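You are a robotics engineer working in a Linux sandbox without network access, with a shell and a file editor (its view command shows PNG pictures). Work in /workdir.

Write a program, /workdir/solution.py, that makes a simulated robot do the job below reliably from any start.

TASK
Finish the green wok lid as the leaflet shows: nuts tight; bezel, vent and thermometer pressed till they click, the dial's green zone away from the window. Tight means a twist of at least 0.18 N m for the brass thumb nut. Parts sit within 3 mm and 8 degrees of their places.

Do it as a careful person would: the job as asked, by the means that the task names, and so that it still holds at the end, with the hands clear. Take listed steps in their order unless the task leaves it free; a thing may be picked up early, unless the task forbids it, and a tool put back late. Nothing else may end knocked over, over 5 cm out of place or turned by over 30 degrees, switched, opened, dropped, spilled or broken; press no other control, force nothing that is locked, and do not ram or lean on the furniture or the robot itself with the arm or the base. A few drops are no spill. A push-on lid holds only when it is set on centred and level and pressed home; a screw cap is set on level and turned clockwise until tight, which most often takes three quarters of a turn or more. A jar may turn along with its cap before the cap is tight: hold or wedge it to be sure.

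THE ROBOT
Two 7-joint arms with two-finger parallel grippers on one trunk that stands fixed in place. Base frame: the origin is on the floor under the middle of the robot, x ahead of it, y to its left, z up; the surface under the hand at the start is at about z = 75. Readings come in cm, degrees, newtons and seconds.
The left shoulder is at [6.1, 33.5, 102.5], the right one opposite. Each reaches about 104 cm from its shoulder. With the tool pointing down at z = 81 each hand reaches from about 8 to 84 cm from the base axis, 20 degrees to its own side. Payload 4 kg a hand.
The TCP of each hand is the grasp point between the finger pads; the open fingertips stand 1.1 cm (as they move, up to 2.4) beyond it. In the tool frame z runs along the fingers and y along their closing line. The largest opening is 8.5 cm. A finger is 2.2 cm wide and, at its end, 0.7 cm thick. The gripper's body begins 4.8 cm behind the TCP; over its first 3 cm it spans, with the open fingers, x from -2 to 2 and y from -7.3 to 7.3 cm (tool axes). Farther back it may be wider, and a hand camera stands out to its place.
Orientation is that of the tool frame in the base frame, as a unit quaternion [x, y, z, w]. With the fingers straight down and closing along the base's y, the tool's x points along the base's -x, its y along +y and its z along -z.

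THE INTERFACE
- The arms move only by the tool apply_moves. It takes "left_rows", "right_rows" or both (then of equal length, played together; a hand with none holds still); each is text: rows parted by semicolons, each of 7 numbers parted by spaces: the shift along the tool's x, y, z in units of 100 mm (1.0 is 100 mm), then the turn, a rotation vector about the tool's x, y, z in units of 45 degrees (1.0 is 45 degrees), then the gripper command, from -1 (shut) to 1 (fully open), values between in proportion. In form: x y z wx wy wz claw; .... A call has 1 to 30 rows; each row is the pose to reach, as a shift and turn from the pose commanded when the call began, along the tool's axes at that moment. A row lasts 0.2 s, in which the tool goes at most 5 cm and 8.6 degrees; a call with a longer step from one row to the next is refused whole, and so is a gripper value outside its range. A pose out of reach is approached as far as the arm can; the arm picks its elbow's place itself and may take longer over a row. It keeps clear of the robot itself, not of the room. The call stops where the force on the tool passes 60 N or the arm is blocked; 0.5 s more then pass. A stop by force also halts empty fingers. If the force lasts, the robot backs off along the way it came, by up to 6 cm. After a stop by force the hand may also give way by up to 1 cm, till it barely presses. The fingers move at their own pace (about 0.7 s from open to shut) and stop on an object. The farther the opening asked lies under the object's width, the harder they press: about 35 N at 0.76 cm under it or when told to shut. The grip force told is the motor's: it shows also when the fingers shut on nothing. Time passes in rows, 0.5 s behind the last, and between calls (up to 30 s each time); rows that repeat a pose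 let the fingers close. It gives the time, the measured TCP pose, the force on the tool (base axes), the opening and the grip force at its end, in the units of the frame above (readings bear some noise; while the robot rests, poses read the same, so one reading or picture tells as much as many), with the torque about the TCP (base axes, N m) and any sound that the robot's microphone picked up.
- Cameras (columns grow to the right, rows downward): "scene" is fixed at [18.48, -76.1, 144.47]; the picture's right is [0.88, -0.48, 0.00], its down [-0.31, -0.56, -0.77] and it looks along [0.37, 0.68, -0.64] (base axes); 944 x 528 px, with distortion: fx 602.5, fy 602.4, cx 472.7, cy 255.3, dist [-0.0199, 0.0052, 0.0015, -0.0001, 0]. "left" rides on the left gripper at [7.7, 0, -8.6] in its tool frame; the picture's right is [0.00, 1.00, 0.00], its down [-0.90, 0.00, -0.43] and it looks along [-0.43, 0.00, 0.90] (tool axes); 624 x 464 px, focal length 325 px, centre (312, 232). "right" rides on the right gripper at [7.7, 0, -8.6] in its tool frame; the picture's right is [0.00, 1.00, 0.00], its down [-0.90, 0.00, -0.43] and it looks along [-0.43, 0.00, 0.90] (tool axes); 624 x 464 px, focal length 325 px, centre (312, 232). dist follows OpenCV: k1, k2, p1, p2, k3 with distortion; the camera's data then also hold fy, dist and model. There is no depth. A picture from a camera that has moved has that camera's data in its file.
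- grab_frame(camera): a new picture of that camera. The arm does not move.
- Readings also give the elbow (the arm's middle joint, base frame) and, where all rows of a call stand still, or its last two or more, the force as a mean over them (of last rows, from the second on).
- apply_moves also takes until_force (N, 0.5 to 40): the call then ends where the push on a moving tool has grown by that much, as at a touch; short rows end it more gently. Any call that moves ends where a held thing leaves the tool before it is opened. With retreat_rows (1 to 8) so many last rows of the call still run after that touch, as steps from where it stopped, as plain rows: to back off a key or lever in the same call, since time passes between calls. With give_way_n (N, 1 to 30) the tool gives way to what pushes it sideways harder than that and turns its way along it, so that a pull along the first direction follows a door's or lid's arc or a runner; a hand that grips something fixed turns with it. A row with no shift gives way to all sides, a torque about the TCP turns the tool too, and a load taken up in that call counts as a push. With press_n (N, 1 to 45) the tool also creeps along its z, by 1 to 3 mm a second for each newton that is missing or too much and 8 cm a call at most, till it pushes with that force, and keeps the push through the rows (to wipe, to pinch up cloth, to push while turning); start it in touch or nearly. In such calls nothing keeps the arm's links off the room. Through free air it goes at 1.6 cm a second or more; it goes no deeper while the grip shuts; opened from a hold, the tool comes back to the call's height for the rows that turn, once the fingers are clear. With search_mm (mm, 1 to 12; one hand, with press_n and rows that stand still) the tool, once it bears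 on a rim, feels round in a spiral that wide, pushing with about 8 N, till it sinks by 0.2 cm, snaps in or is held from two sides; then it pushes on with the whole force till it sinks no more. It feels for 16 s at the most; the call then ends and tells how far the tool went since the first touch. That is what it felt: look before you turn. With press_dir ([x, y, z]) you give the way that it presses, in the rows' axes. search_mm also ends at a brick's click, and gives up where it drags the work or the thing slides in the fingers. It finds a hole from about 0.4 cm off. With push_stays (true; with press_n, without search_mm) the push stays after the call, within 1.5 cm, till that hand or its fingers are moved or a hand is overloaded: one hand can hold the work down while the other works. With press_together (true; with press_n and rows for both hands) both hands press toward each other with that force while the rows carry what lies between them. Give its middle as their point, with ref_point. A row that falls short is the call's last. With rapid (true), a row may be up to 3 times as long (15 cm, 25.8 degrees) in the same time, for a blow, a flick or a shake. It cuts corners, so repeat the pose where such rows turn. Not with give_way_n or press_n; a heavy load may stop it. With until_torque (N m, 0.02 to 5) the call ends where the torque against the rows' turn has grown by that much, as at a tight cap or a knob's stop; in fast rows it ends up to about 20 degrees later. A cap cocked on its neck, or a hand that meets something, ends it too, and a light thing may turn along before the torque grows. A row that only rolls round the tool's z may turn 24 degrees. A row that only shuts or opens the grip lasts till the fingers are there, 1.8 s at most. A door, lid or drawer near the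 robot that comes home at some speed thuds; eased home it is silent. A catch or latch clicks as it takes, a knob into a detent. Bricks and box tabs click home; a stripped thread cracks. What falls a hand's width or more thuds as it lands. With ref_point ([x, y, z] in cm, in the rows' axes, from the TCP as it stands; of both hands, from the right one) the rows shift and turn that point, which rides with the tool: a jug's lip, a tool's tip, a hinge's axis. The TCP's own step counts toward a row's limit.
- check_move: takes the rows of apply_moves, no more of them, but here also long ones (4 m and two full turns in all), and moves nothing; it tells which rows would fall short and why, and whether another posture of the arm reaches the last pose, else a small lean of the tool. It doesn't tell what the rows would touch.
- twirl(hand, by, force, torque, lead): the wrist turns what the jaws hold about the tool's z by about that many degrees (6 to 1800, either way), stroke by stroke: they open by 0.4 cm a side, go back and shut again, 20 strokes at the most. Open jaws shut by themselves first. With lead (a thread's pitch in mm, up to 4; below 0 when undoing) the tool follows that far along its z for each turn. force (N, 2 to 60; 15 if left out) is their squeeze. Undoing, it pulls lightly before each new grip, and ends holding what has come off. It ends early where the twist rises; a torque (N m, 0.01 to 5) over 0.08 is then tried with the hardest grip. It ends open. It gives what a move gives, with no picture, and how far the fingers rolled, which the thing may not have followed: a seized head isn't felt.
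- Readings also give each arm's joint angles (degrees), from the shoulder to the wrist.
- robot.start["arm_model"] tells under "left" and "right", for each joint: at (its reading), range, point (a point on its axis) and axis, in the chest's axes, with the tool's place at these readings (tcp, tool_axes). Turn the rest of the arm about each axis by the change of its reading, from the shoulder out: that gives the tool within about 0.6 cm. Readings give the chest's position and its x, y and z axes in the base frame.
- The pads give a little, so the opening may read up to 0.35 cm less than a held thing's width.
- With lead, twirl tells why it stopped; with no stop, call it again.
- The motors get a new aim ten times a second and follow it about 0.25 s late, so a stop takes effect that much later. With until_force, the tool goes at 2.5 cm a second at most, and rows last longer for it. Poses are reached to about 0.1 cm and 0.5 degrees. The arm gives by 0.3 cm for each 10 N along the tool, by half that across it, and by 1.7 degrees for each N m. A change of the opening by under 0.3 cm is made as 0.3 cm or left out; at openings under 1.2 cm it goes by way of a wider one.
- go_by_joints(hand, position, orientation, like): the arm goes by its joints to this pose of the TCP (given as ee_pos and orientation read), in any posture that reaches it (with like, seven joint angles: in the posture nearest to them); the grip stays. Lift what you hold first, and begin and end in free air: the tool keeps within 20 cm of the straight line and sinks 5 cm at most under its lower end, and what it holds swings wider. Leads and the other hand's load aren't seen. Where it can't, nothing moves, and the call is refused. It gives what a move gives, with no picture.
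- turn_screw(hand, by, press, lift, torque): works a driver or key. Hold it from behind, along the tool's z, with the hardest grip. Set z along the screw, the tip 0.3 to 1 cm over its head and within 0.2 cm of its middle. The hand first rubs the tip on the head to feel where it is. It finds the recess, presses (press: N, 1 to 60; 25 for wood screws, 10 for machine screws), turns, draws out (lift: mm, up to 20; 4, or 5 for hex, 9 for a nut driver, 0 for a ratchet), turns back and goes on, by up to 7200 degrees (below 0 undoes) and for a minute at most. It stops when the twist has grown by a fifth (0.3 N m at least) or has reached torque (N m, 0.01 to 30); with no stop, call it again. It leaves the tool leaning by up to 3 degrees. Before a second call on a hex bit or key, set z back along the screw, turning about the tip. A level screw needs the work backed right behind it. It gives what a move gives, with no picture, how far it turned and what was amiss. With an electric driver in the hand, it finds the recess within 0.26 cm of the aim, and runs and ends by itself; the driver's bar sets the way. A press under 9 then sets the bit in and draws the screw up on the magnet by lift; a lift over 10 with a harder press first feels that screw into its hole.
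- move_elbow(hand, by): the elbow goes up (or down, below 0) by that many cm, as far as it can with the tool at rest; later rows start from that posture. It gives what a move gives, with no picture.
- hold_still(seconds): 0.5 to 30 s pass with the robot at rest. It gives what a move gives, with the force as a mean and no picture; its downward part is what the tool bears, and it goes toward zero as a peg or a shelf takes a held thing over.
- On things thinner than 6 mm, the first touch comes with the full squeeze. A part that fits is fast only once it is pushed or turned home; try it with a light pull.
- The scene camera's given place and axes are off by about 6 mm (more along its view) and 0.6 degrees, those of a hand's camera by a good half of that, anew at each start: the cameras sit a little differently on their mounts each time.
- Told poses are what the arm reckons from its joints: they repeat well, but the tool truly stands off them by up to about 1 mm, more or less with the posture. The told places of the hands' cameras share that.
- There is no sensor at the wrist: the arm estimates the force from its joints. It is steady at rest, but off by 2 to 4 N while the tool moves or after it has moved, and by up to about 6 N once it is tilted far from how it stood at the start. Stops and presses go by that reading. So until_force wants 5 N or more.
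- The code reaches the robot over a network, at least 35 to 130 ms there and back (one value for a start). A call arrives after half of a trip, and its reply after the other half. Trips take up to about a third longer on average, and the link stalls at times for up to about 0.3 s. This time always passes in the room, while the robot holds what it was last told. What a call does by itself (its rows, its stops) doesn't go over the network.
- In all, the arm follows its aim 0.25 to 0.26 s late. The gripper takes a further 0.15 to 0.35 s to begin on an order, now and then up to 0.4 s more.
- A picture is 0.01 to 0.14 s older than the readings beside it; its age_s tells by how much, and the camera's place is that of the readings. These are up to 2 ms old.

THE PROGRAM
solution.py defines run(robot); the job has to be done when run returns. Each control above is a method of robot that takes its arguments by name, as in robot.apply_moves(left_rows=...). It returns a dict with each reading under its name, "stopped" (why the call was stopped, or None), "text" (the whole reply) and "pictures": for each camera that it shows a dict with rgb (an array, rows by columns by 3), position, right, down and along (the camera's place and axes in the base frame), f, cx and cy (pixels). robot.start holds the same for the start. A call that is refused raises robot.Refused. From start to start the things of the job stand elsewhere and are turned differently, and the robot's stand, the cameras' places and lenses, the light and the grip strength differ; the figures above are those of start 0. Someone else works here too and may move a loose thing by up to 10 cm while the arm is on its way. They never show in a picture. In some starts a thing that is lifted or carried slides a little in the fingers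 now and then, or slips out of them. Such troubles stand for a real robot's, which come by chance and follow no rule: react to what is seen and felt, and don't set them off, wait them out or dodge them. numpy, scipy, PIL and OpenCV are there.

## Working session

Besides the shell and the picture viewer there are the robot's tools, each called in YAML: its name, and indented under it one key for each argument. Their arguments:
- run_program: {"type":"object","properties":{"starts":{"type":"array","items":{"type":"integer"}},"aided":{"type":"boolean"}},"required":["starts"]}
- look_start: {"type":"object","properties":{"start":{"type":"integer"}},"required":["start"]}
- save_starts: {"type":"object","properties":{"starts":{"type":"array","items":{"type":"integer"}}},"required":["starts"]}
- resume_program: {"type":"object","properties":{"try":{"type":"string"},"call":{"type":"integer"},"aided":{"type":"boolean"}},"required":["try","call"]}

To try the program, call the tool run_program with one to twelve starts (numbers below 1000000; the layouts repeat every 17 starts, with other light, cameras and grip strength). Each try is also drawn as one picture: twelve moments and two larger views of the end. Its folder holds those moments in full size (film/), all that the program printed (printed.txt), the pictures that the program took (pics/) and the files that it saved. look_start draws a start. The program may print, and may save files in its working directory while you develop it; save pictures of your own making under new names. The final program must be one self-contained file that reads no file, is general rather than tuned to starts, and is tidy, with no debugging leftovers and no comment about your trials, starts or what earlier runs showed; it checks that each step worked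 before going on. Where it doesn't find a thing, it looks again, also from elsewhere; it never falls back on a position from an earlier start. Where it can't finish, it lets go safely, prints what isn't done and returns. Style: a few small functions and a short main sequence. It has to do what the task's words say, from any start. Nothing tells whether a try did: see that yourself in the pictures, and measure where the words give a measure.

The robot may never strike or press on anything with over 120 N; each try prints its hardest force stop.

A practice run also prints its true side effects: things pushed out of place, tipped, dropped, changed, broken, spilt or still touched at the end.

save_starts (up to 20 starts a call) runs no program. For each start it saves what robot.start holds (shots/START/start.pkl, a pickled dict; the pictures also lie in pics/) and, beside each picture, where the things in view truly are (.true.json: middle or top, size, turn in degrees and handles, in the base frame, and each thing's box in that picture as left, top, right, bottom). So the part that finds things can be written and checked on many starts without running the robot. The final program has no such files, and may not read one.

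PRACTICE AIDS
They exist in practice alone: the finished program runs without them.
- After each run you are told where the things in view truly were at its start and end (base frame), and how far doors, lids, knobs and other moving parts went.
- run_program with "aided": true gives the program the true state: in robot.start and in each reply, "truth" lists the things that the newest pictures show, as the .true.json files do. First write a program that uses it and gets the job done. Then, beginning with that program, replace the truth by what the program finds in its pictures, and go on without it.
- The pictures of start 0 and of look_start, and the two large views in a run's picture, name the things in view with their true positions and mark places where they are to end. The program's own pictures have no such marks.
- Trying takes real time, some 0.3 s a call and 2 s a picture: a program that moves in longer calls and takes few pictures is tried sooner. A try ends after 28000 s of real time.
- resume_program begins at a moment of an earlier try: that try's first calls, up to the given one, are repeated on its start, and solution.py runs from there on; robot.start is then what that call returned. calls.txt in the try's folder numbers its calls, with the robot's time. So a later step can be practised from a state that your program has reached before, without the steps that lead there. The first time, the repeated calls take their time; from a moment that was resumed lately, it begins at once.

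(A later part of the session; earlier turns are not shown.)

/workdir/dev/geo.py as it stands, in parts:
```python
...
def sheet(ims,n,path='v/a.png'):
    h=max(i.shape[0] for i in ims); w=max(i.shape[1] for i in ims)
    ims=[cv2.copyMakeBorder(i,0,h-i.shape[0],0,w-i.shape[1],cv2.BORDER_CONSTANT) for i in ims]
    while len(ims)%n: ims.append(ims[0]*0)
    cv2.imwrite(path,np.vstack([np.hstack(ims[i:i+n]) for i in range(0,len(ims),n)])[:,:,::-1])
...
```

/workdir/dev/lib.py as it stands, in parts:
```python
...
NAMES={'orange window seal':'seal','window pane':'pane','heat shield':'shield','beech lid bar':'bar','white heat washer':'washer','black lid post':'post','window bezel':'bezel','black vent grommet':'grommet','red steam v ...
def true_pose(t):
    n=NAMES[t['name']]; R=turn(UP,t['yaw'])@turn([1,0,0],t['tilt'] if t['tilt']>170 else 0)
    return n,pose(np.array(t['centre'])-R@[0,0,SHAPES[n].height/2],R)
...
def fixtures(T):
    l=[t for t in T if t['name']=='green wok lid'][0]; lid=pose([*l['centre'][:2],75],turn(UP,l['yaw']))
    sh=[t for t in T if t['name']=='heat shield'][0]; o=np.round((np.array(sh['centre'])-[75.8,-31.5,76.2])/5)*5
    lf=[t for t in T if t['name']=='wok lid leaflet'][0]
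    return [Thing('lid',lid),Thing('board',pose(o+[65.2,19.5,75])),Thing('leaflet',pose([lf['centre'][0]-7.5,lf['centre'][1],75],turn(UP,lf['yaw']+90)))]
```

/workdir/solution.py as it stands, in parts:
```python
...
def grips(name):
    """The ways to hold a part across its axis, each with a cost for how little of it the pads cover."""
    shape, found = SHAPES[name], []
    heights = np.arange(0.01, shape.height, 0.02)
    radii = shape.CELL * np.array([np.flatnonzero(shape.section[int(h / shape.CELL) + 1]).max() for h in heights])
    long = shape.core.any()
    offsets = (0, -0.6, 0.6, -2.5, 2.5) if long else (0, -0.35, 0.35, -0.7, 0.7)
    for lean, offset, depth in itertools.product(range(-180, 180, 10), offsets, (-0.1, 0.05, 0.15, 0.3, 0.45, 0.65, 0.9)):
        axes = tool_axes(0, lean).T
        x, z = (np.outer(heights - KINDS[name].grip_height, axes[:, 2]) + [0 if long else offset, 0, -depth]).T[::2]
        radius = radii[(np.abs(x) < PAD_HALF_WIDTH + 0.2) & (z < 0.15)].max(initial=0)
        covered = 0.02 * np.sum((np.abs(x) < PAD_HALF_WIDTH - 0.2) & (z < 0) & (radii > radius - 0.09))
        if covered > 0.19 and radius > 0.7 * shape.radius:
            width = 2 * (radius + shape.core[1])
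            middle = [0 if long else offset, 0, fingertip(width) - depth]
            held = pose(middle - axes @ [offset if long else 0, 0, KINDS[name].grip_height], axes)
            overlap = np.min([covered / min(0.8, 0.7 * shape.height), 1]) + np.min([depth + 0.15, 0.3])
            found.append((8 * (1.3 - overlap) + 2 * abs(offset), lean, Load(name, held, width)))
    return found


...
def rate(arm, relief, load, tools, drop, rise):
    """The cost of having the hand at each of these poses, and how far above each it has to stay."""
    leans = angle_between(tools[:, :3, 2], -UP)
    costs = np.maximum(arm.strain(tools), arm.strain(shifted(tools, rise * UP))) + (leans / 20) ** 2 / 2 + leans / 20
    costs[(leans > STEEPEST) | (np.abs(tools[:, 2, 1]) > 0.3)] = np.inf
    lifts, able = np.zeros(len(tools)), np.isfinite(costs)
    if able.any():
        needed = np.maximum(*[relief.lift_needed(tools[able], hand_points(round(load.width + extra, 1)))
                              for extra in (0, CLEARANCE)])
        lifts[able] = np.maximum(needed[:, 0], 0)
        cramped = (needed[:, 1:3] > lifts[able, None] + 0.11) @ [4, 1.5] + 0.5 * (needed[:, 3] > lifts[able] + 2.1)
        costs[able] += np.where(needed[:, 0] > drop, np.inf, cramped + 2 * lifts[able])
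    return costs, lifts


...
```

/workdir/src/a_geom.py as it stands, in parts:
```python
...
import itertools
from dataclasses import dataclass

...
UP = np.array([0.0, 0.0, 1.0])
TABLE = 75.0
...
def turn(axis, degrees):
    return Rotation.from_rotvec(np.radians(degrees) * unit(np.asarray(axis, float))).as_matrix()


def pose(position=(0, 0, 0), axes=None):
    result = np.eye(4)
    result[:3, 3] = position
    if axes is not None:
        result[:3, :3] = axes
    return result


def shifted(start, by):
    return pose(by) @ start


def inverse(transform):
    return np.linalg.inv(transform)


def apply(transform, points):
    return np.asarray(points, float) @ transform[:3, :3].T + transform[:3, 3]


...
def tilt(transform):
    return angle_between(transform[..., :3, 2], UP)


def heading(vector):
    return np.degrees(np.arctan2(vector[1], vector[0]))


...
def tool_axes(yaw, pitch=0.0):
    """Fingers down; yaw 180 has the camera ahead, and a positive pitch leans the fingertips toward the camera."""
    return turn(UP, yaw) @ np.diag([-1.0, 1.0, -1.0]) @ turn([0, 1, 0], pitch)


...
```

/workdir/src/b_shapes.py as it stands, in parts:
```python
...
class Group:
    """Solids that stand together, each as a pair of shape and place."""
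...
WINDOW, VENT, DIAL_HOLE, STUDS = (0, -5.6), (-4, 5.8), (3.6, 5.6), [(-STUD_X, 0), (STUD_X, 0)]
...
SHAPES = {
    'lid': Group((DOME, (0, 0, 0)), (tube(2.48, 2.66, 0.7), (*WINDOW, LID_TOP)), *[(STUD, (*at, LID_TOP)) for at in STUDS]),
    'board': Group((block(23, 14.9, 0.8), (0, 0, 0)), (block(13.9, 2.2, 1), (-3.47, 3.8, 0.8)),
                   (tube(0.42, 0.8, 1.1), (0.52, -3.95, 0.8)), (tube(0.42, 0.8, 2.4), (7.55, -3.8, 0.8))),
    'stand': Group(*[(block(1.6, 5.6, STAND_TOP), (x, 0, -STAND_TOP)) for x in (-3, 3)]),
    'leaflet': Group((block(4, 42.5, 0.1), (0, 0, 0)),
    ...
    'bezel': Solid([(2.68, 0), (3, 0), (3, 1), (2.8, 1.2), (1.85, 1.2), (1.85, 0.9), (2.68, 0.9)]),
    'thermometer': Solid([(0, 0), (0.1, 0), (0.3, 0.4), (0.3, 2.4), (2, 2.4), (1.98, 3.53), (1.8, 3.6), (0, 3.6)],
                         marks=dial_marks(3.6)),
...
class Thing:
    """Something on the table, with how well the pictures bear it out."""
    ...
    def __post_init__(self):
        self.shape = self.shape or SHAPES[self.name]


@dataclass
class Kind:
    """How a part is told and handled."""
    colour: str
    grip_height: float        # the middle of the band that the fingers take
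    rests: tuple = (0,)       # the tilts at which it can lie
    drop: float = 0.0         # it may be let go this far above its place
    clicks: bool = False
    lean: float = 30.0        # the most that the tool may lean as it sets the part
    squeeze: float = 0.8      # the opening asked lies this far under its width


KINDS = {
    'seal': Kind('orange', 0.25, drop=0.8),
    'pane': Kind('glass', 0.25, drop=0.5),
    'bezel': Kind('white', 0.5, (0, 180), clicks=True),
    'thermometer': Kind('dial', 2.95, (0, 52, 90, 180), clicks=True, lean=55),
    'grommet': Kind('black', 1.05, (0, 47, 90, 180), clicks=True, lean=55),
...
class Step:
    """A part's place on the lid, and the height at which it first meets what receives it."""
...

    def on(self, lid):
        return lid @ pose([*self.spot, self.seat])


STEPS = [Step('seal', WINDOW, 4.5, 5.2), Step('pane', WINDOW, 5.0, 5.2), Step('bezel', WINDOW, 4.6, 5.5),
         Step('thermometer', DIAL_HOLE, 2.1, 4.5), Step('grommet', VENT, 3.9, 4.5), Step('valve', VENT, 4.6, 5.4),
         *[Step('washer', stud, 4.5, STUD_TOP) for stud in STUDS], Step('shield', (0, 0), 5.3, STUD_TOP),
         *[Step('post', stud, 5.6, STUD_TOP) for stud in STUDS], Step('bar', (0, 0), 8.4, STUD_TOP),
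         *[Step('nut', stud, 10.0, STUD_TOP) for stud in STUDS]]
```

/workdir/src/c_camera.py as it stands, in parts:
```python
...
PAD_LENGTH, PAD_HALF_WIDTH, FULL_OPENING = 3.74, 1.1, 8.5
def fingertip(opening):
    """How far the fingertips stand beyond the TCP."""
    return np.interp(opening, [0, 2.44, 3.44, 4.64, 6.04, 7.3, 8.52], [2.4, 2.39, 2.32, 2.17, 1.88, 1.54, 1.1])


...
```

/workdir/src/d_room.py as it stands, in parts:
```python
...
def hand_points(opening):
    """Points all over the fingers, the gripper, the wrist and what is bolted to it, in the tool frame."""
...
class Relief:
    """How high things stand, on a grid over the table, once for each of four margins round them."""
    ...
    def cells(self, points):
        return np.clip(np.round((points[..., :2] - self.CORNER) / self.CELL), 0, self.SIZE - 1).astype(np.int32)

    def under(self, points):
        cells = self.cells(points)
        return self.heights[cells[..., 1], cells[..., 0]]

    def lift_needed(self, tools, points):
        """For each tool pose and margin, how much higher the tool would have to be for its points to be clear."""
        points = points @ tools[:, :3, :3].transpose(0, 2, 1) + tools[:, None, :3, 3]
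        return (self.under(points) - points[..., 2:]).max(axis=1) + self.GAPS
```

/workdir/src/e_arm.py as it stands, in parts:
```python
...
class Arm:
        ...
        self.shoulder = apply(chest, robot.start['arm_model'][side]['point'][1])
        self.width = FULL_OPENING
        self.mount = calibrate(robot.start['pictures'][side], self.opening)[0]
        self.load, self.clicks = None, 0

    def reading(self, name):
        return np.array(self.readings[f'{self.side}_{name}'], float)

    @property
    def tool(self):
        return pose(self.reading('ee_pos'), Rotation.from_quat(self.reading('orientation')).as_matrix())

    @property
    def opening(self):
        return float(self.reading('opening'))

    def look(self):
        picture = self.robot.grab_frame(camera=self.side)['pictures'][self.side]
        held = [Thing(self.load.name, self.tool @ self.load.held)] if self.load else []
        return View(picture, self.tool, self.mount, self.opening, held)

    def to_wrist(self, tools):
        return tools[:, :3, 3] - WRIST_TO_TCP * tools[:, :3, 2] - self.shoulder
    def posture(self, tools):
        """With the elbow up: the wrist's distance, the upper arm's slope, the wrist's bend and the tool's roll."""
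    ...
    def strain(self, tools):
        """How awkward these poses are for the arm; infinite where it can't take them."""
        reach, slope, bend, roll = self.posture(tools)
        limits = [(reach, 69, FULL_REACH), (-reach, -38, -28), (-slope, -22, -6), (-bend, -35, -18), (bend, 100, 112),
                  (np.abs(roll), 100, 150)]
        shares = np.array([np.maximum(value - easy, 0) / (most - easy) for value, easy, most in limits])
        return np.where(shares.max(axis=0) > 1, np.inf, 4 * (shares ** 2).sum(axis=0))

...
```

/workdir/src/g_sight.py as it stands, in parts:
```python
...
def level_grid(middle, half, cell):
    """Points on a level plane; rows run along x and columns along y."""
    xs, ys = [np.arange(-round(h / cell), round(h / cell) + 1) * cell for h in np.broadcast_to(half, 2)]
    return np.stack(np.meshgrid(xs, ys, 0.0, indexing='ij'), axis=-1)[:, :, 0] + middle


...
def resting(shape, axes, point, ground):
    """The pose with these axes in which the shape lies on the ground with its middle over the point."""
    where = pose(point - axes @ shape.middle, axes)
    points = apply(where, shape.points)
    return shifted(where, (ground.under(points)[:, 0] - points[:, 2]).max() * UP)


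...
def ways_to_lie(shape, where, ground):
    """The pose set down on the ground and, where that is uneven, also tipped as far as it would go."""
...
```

View /workdir/v/a.png

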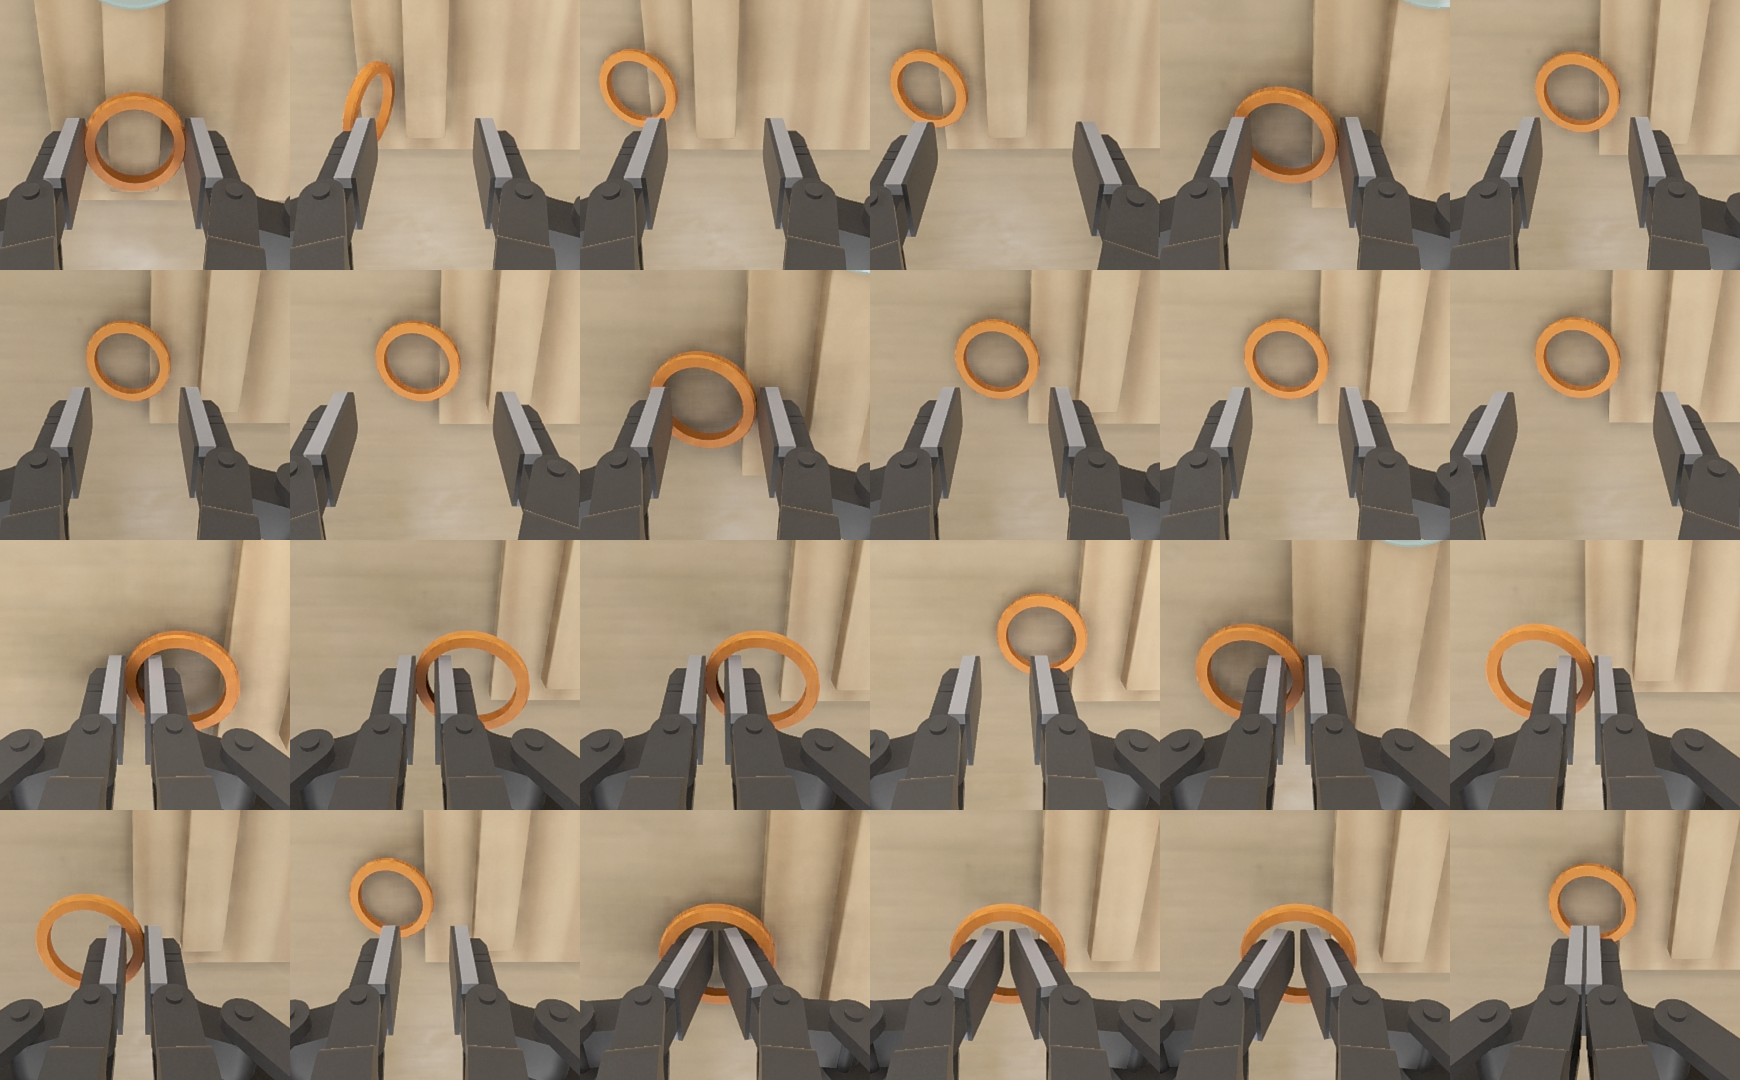

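```bash
cd /workdir && python3 - <<'E'
p='src/b_shapes.py'; s=open(p).read()
s=s.replace("    squeeze: float = 0.8      # the opening asked lies this far under its width\n","    wall: float = 0.0         # a soft ring is taken by its wall, which holds the fingers this far apart\n")
s=s.replace("Kind('orange', 0.25, drop=0.8)","Kind('orange', 0.25, drop=0.8, wall=0.85)")
s=s.replace("Step('bezel', WINDOW, 4.6, 5.5)","Step('bezel', WINDOW, 4.6, 5.2)")
s=s.replace('''    def on(self, lid):
        return lid @ pose([*self.spot, self.seat])
''','''    @property
    def depth(self):
        return self.entry - self.seat

    def on(self, lid):
        return lid.where @ pose([*self.spot, self.seat])
''')
s=s.replace('''        self.shape = self.shape or SHAPES[self.name]
''','''        self.shape = self.shape or SHAPES[self.name]

    @property
    def middle(self):
        return apply(self.where, self.shape.middle)

    def covers(self, point):
        return np.linalg.norm(np.maximum(np.abs(apply(inverse(self.where), point)[:2]) - self.shape.core, 0)) < self.shape.radius
''')
open(p,'w').write(s)
E
cat > src/f_plan.py <<'E'


# ---------------------------------------------------------------- choosing a grip

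CLEARANCE, SQUEEZE = 1.0, 0.8
STEEPEST = 62.0


@dataclass
class Load:
    """A part in the fingers: its pose in the tool frame, its width between them and how often it would not go in."""
    name: str
    held: np.ndarray
    width: float
    misses: int = 0

    @property
    def shape(self):
        return SHAPES[self.name]


@dataclass
class Goal:
    """The poses that a part may be given. If it is keyed, only the first is right and the others are its spins."""
    poses: np.ndarray
    step: Step = None
    keyed: bool = False
    lean: float = STEEPEST
    drop: float = 0.2


@dataclass
class Plan:
    """The tool's poses for taking a part and for setting it, and how far above its goal it has to be let go."""
    cost: float
    arm: Arm
    load: Load
    goal: Goal
    place: np.ndarray
    drop: float
    pick: np.ndarray = None
    part: Thing = None


def cheapest(plans):
    return min((plan for plan in plans if plan and np.isfinite(plan.cost)), key=lambda plan: plan.cost, default=None)


@functools.cache
def grips(name):
    """The ways to hold a part across its axis, each with a cost for how little of it the pads cover."""
    shape, kind, found = SHAPES[name], KINDS[name], []
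    heights = np.arange(0.01, shape.height, 0.02)
    radii = shape.CELL * np.array([np.flatnonzero(shape.section[int(h / shape.CELL) + 1]).max() for h in heights])
    offsets = (0, -0.6, 0.6, -2.5, 2.5) if shape.long else (0,) if kind.wall else (0, -0.35, 0.35, -0.7, 0.7)
    for lean, offset, depth in itertools.product(range(-180, 180, 10), offsets, (-0.1, 0.05, 0.15, 0.3, 0.45, 0.65, 0.9)):
        axes, along, off = tool_axes(0, lean).T, offset * shape.long, offset * (not shape.long)
        x, _, z = (np.outer(heights - kind.grip_height, axes[:, 2]) + [off, 0, -depth]).T
        radius = radii[(np.abs(x) < PAD_HALF_WIDTH + 0.2) & (z < 0.15)].max(initial=0)
        covered = 0.02 * np.sum((np.abs(x) < PAD_HALF_WIDTH - 0.2) & (z < 0) & (radii > radius - 0.09))
        if covered < 0.19 or radius < 0.7 * shape.radius:
            continue
        width = kind.wall or 2 * (radius + shape.core[1])
        cost = 8 * (1.3 - min(covered / min(0.8, 0.7 * shape.height), 1) - min(depth + 0.15, 0.3)) + 2 * abs(offset)
        for side, roll in itertools.product((-1, 1) if kind.wall else (0,), (0, -9, 9) if shape.long and depth > 0.4 else (0,)):
            middle = [off, side * (shape.radius - width / 2), fingertip(width) - depth]
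            rolled = axes @ turn([1, 0, 0], roll)
            found.append((cost + abs(roll) / 2, Load(name, pose(middle - rolled @ [along, 0, kind.grip_height], rolled), width)))
    return found


def spins(shape, first=0):
    """The turns about its axis that leave a part's outline as it is."""
    return np.array([pose(axes=turn(UP, first + angle)) for angle in range(0, 360, 180 if shape.long else 10)])


def leans(tools):
    return 180 - tilt(tools)


def rate(arm, relief, load, tools, goal=None):
    """The cost of having the hand at each of these poses, and how far above each it has to stay."""
    rise = goal.step.depth + 0.5 if goal and goal.step else 0
    costs = np.maximum(arm.strain(tools), arm.strain(shifted(tools, rise * UP))) + (leans(tools) / 28) ** 2 + leans(tools) / 20
    costs[(leans(tools) > (goal.lean + 2 if goal else STEEPEST)) | (np.abs(tools[:, 2, 1]) > 0.3)] = np.inf
    lifts, able = np.zeros(len(tools)), np.isfinite(costs)
    if able.any():
        needed = np.maximum(*[relief.lift_needed(tools[able], hand_points(round(load.width + extra, 1)))
                              for extra in (0, CLEARANCE)])
        lifts[able] = np.maximum(needed[:, 0], 0)
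        cramped = (needed[:, 1:3] > lifts[able, None] + 0.11) @ [4, 1.5] + 0.5 * (needed[:, 3] > lifts[able] + 2.1)
        costs[able] += np.where(needed[:, 0] > (goal.drop if goal else 0), np.inf, cramped + 2 * lifts[able])
    return costs, lifts


def plan_place(arm, relief, load, goal):
    """The easiest way for an arm to bring a load to its goal."""
    held = load.held
    if not goal.keyed and not load.shape.long:
        held = held @ pose(axes=turn(UP, heading(held[1, :2]) - 90))
    places = goal.poses[:1 if goal.keyed else None] @ inverse(held)
    costs, lifts = rate(arm, relief, load, places, replace(goal, lean=goal.lean + 3, drop=goal.drop + 0.25))
    costs += np.abs(arm.posture(places)[3] - arm.posture(arm.tool[None])[3]) / 200
    return Plan(costs.min(), arm, load, goal, places[costs.argmin()], lifts[costs.argmin()])


def plan_move(arms, relief, part, goal):
    """The easiest way for one arm to take a part from where it is to its goal, or None."""
    lying = 3 < tilt(part.where) < 177 and not part.shape.long
    turns = spins(part.shape, heading(part.where[2, :2]) if lying else 0)
    options, best = [], None
    for cost, load in grips(part.name):
        least = [leans(poses @ inverse(load.held)).min() for poses in (part.where @ turns, goal.poses)]
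        if least[0] <= STEEPEST and least[1] <= goal.lean + 2 and (goal.lean or abs(load.held[0, 3]) < 0.1):
            options.append((cost + sum(least) / 20, cost, load))
    for (least, cost, load), arm in itertools.product(sorted(options, key=lambda option: option[0]), arms):
        if best and least > best.cost:
            break
        picks = part.where @ turns @ inverse(load.held)
        pick_costs = rate(arm, relief, load, picks)[0]
        if not np.isfinite(pick_costs).any():
            continue
        places = (goal.poses[0] @ turns if goal.keyed else goal.poses) @ inverse(load.held)
        place_costs, lifts = rate(arm, relief, load, places, goal)
        costs = cost + pick_costs[:, None] + place_costs + np.abs(arm.posture(picks)[3][:, None] - arm.posture(places)[3]) / 200
        if goal.keyed:
            costs[~np.eye(len(costs), dtype=bool)] = np.inf
        i, j = np.unravel_index(costs.argmin(), costs.shape)
        taken = Load(part.name, inverse(picks[i]) @ part.where, load.width)
        best = cheapest([best, Plan(costs[i, j], arm, taken, goal, places[j], lifts[j], picks[i], part)])
    return best


def seat_goal(step, lid):
    kind = KINDS[step.name]
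    return Goal(step.on(lid) @ spins(SHAPES[step.name]), step, step.name == 'thermometer', kind.lean, kind.drop)


def table_goal(name, rest, relief):
    """The part lying at this tilt on one of the roomiest spots of the table that both arms reach."""
    shape, poses = SHAPES[name], []
    spots = level_grid([50, 0, TABLE], (12, 30), 0.5)
    room = 0.5 * cv2.distanceTransform(np.uint8(relief.under(spots)[..., 2] <= TABLE), cv2.DIST_L2, 5)
    worth = np.minimum(room, shape.span + 7) - np.linalg.norm(spots - [47, 0, TABLE], axis=-1) / 10
    worth[room < shape.span + 1] = -np.inf
    while len(poses) < 4 * 36 and np.isfinite(worth.max()):
        spot = spots[np.unravel_index(worth.argmax(), worth.shape)]
        worth[np.linalg.norm(spots - spot, axis=-1) < 10] = -np.inf
        for angle in range(0, 360, 20):
            poses += [resting(shape, turn(UP, angle + 10 * flip) @ turn([0, 1, 0], rest) @ turn(UP, 180 * flip), spot, relief)
                      for flip in (0, 1)]
    return Goal(np.array(poses or [pose([0, 0, 0])]))


def goals(step, lid, relief, tilted):
    """Where a part that is tilted so far may go next: onto the lid, else where it can be taken in a better way."""
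    yield seat_goal(step, lid)
    if step.name == 'thermometer':
        loosely = replace(step, seat=step.entry - 1)
        yield replace(seat_goal(loosely, lid), keyed=False)
    for rest in KINDS[step.name].rests[step.name in ('thermometer', 'valve'):]:
        if rest == 0 or rest < tilted - 20:
            yield table_goal(step.name, rest, relief)
E
sed -i 's/import dataclass$/import dataclass, replace/' src/a_geom.py
cat > /tmp/s10.py <<'E'
exec(open('dev/lib.py').read())
import json
class R:
    def __init__(s,st): s.start=st
for s in map(int,sys.argv[1:]):
    st=load(f'shots/{s}/start.pkl'); T={}
    for f in glob.glob(f'shots/{s}/pics/*.true.json'):
        for t in json.load(open(f))['things']: T[t['name'],tuple(t['centre'])]=t
    T=list(T.values())
    if not any(t['name']=='wok lid leaflet' for t in T): T.append(dict(name='wok lid leaflet',centre=[89,-6,0],yaw=-90))
    arms=[Arm(R(st),sd) for sd in('left','right')]
    fix=fixtures(T); parts=[Thing(*true_pose(t)) for t in T if t['name'] in NAMES]
    for p in parts:
        if p.name=='shield': fix.append(Thing('stand',p.where)); p.where[2,3]=76.2
        elif p.name in('seal','pane'): p.where[2,3]=76.8
        else: p.where=ways_to_lie(p.shape,p.where,Relief(fix[:2]))[-1]
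    if s==13:
        g=[p for p in parts if p.name=='grommet'][0]; g.where=resting(g.shape,turn(UP,30)@turn([1,0,0],90),g.middle,Relief([]))
    done=[]; out=[]; t0=time.time()
    for step in STEPS:
        lid=fix[0]=Thing('lid',fix[0].where,0,Group(*SHAPES['lid'].members,*[(SHAPES[d.name],(*d.spot,d.seat)) for d in done]))
        c=[p for p in parts if p.name==step.name]; o=step.name[:4]
        if not c: out.append(o+' ?'); done.append(step); continue
        for hop in range(4):
            plans=[]
            for p in c:
                rel=Relief(fix+[q for q in parts if q is not p])
                for k,g in enumerate(goals(step,lid,rel,tilt(p.where))):
                    pl=plan_move(arms,rel,p,g)
                    if pl: pl.cost+=100*k; plans.append(pl); break
            pl=cheapest(plans)
            if not pl: o+=' NONE'; break
            o+=' %s%.0f/%.0f,%.0f'%(pl.arm.side[0],pl.cost,leans(pl.pick),leans(pl.place))+(' d%.1f'%pl.drop if pl.drop>.3 else '')
            if pl.goal.step is step: parts.remove(pl.part); break
            pl.part.where=pl.place@pl.load.held; c=[pl.part]
        done.append(step); out.append(o)
    print(s,' | '.join(out),'%.0fs'%(time.time()-t0))
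E
(python3 /tmp/s10.py 0 1 2 3 4 5 6 7 8 > /tmp/o1 & python3 /tmp/s10.py 9 10 11 12 13 14 15 16 > /tmp/o2; wait); cat /tmp/o1 /tmp/o2
```

```text
0 seal l3/0,0 d0.6 | pane l1/0,0 | beze l6/0,0 | ther r2/10,10 | grom l7/20,20 | valv r215/50,40 l19/40,50 | wash l2/10,10 | wash r1/0,0 | shie r7/0,0 d0.5 | post l3/10,10 | post r2/0,0 | bar r1/0,0 | nut r3/0,0 | nut r1/0,0 12s
1 seal r3/0,0 d0.6 | pane l0/0,0 | beze NONE | ther r0/0,0 | grom r1/0,0 | valv l4/10,10 | wash l1/0,0 | wash r5/20,20 | shie r7/0,0 d0.5 | post r2/0,0 | post r2/0,0 | bar r0/0,0 | nut r1/0,0 | nut r1/0,0 7s
2 seal l3/0,0 d0.6 | pane l0/0,0 | beze l9/0,10 | ther l3/10,10 | grom l3/10,10 | valv l3/0,0 | wash r3/10,10 | wash r2/0,0 | shie r19/0,0 d0.5 | post r4/10,10 | post r3/10,10 | bar r3/10,10 | nut l1/0,0 | nut r113/20,20 r2/0,0 12s
3 seal l4/0,0 d0.6 | pane l2/10,10 d0.4 | beze l8/10,10 | ther r2/10,10 | grom l6/20,20 | valv r11/39,10 | wash r2/10,10 | wash r1/0,0 | shie NONE | post l3/10,10 | post r2/0,0 | bar r8/0,0 | nut r4/0,0 | nut r1/0,0 13s
4 seal l3/0,0 d0.6 | pane l0/0,0 | beze l7/0,0 | ther l4/20,20 | grom l3/0,0 | valv l2/0,0 | wash l2/0,0 | wash r1/0,0 | shie r12/0,0 d0.4 | post l2/0,0 | post r2/0,0 | bar r2/10,10 | nut r100/0,0 l1/0,0 | nut r1/0,0 9s
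5 seal l3/0,0 d0.6 | pane l0/0,0 | beze l13/20,20 | ther l5/20,10 | grom l1/0,0 | valv l1/0,0 | wash l1/0,0 | wash r2/0,0 | shie r20/0,0 d0.4 | post l2/0,0 | post l2/0,0 | bar r3/10,10 | nut l1/0,0 | nut r2/0,0 8s
6 seal l3/0,0 d0.6 | pane l1/0,0 | beze l6/0,0 | ther l1/0,0 | grom l1/0,0 | valv l10/20,20 | wash r1/0,0 | wash NONE | shie r11/9,9 d0.5 | post r4/10,10 | post l5/10,10 | bar r1/10,10 | nut r1/0,0 | nut r1/0,0 11s
7 seal l3/0,0 d0.6 | pane l0/0,0 | beze l10/10,20 | ther l1/0,0 | grom l1/0,0 | valv l3/0,0 | wash r1/0,0 | wash NONE | shie r9/0,0 d0.5 | post r2/0,0 | post l5/10,10 | bar r1/0,0 | nut r1/0,0 | nut r1/0,0 10s
8 seal l3/0,0 d0.6 | pane l0/0,0 | beze l6/0,0 | ther NONE | grom l3/10,10 | valv r3/30,0 | wash r1/0,0 | wash r2/0,0 | shie r7/0,0 d0.5 | post r2/0,0 | post r3/10,10 | bar r0/0,0 | nut l1/0,0 | nut r1/0,0 10s
9 seal l3/0,0 d0.6 | pane l0/0,0 | beze l7/2,10 | ther l3/10,10 | grom r1/0,0 | valv l4/10,10 | wash r1/0,0 | wash r1/0,0 | shie r7/0,0 d0.5 | post r2/0,0 | post r3/0,0 | bar r1/0,0 | nut r1/0,0 | nut r1/0,0 9s
10 seal r2/0,0 d0.7 | pane l0/0,0 | beze l8/7,10 | ther l2/10,10 | grom r1/0,0 | valv r0/0,0 | wash r1/0,0 | wash l1/0,0 | shie r7/0,0 d0.5 | post r2/0,0 | post r3/0,0 | bar r0/0,0 | nut r2/0,0 | nut l1/0,0 7s
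11 seal l3/0,0 d0.6 | pane l0/0,0 | beze l17/30,30 | ther r0/0,0 | grom l3/10,10 | valv r1/0,0 | wash l1/0,0 | wash r1/0,0 | shie r7/0,0 d0.5 | post r2/0,0 | post r2/0,0 | bar r0/0,0 | nut l1/0,0 | nut r1/0,0 5s
12 seal l3/0,0 d0.6 | pane l0/0,0 | beze l6/0,0 | ther l1/0,0 | grom l1/0,0 | valv l0/0,0 | wash r1/0,0 | wash NONE | shie r16/0,0 d0.5 | post r2/0,0 | post r4/10,10 | bar r2/10,10 | nut r1/0,0 | nut l3/0,0 8s
13 seal l3/0,0 d0.6 | pane l0/0,0 | beze r7/10,0 | ther r0/0,0 | grom r204/10,33 l6/37,10 | valv l1/0,0 | wash r1/0,0 | wash r7/20,20 | shie r7/0,0 d0.5 | post r2/0,0 | post r2/0,0 | bar r0/0,0 | nut r1/0,0 | nut r2/0,0 12s
14 seal l3/0,0 d0.6 | pane l0/0,0 | beze l7/2,10 | ther r3/10,10 | grom l4/10,10 | valv r3/10,10 | wash r1/0,0 | wash r1/0,0 | shie r7/0,0 d0.5 | post r2/0,0 | post r2/0,0 | bar r0/0,0 | nut r1/0,0 | nut r103/20,20 r1/0,0 10s
15 seal l3/0,0 d0.6 | pane l0/0,0 | beze r7/0,0 | ther r1/0,0 | grom l2/0,0 | valv l1/0,0 | wash l1/0,0 | wash r3/10,10 | shie r7/0,0 d0.5 | post r2/0,0 | post r2/0,0 | bar r0/0,0 | nut l1/0,0 | nut r1/0,0 8s
16 seal l3/0,0 d0.6 | pane l0/0,0 | beze r8/10,10 | ther l106/30,30 r0/0,0 | grom l1/0,0 | valv l0/0,0 | wash l1/0,0 | wash r1/0,0 | shie r7/0,0 d0.5 | post r2/0,0 | post r2/0,0 | bar r0/0,0 | nut l1/0,0 | nut r12/0,0 8s
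```

```bash
cd /workdir && python3 - <<'E'
s=open('/tmp/s10.py').read()
head=s[:s.index("    done=[]; out=[]")]
head=head.replace("for s in map(int,sys.argv[1:]):","def world(s):").replace("exec(open('dev/lib.py').read())\n","")
open('dev/lib.py','a').write(head+"    return arms,fix,parts\n")
E
cat > /tmp/s11.py <<'E'
exec(open('dev/lib.py').read())
ims=[]
for s,n in [(1,'bezel'),(3,'shield'),(6,'washer'),(7,'washer'),(12,'washer'),(8,'thermometer')]:
    arms,fix,parts=world(s)
    rel=Relief(fix+parts); im=cv2.applyColorMap(np.uint8(np.clip((rel.heights[...,0]-75)/11,0,1)**.5*255),cv2.COLORMAP_VIRIDIS)[...,::-1].copy()
    print(s,n,'leaflet',fix[2].where[:2,3],'shoulders',[a.shoulder for a in arms])
    for p in parts:
        if p.name==n:
            cv2.circle(im,tuple(rel.cells(p.where[:3,3]).tolist()),60,(255,0,0),4)
            r=Relief(fix+[q for q in parts if q is not p]); best=[]
            for c,l in grips(n):
                for a in arms:
                    t=p.where@spins(p.shape)@inverse(l.held); ok=np.isfinite(a.strain(t))&(leans(t)<62)
                    if ok.any():
                        nd=np.maximum(*[r.lift_needed(t[ok],hand_points(round(l.width+e,1))) for e in (0,1)])[:,0]; best.append((round(nd.min(),2),round(leans(t[ok])[nd.argmin()]),round(c,1),a.side))
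            print('   ',p.where[:3,3],tilt(p.where).round(),sorted(best)[:2],sorted(b for b in best if b[1]<=31)[:1])
    ims.append(cv2.resize(im.transpose(1,0,2)[::-1,::-1],None,fx=.4,fy=.4,interpolation=cv2.INTER_AREA))
sheet(ims,3)
E
python3 /tmp/s11.py
```

```text
1 bezel leaflet [81.5 -6. ] shoulders [array([  6.067,  33.542, 102.47 ]), array([  6.483, -32.707, 102.47 ])]
    [85.2 13.5 75. ] 0.0 [(np.float64(9.06), 60, np.float64(6.8), 'left'), (np.float64(9.06), 60, np.float64(6.8), 'left')] [(np.float64(9.81), 30, np.float64(8.6), 'left')]
3 shield leaflet [81.5 -6. ] shoulders [array([  5.887,  33.522, 102.51 ]), array([  5.863, -33.528, 102.51 ])]
    [ 80.8 -31.5  76.2] 0.0 [(np.float64(-0.43), 9, 4.5, 'right'), (np.float64(-0.43), 9, 4.5, 'right')] [(np.float64(-0.43), 9, 4.5, 'right')]
6 washer leaflet [81.5 -6. ] shoulders [array([  5.75,  33.47, 102.48]), array([  6.15, -33.52, 102.48])]
    [ 53. -23.  75.] 0.0 [(np.float64(-0.4), 0, np.float64(5.7), 'right'), (np.float64(-0.4), 0, np.float64(6.4), 'right')] [(np.float64(-0.4), 0, np.float64(5.7), 'right')]
    [ 84.4 -24.5  75. ] 0.0 [(np.float64(10.35), 30, np.float64(7.4), 'right'), (np.float64(10.4), 30, np.float64(6.7), 'right')] [(np.float64(10.35), 30, np.float64(7.4), 'right')]
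7 washer leaflet [81.5 -6. ] shoulders [array([  6.09,  33.53, 102.48]), array([  5.9 , -33.53, 102.48])]
    [ 54.9 -23.9  75. ] 0.0 [(np.float64(-0.4), 0, np.float64(5.7), 'right'), (np.float64(-0.4), 0, np.float64(6.4), 'right')] [(np.float64(-0.4), 0, np.float64(5.7), 'right')]
    [ 82.6 -26.4  75. ] 0.0 [(np.float64(7.11), 60, np.float64(8.5), 'right'), (np.float64(7.26), 60, np.float64(7.8), 'right')] [(np.float64(7.29), 30, np.float64(7.4), 'right')]
12 washer leaflet [81.5 -6. ] shoulders [array([  5.91,  33.54, 102.49]), array([  6.04, -33.53, 102.49])]
    [ 57.1 -25.8  75. ] 0.0 [(np.float64(-0.4), 0, np.float64(5.7), 'right'), (np.float64(-0.4), 0, np.float64(6.4), 'right')] [(np.float64(-0.4), 0, np.float64(5.7), 'right')]
    [ 86.4 -18.1  75. ] 0.0 [(np.float64(13.16), 20, np.float64(7.1), 'right'), (np.float64(13.2), 30, np.float64(7.4), 'right')] [(np.float64(13.16), 20, np.float64(7.1), 'right')]
8 thermometer leaflet [81.5 -6. ] shoulders [array([  6.007,  33.542, 102.47 ]), array([  5.713, -33.428, 102.47 ])]
    [85.  15.3 75. ] 0.0 [(np.float64(5.32), 60, np.float64(7.2), 'left'), (np.float64(5.32), 60, np.float64(7.2), 'left')] [(np.float64(5.4), 30, np.float64(8.4), 'left')]
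```

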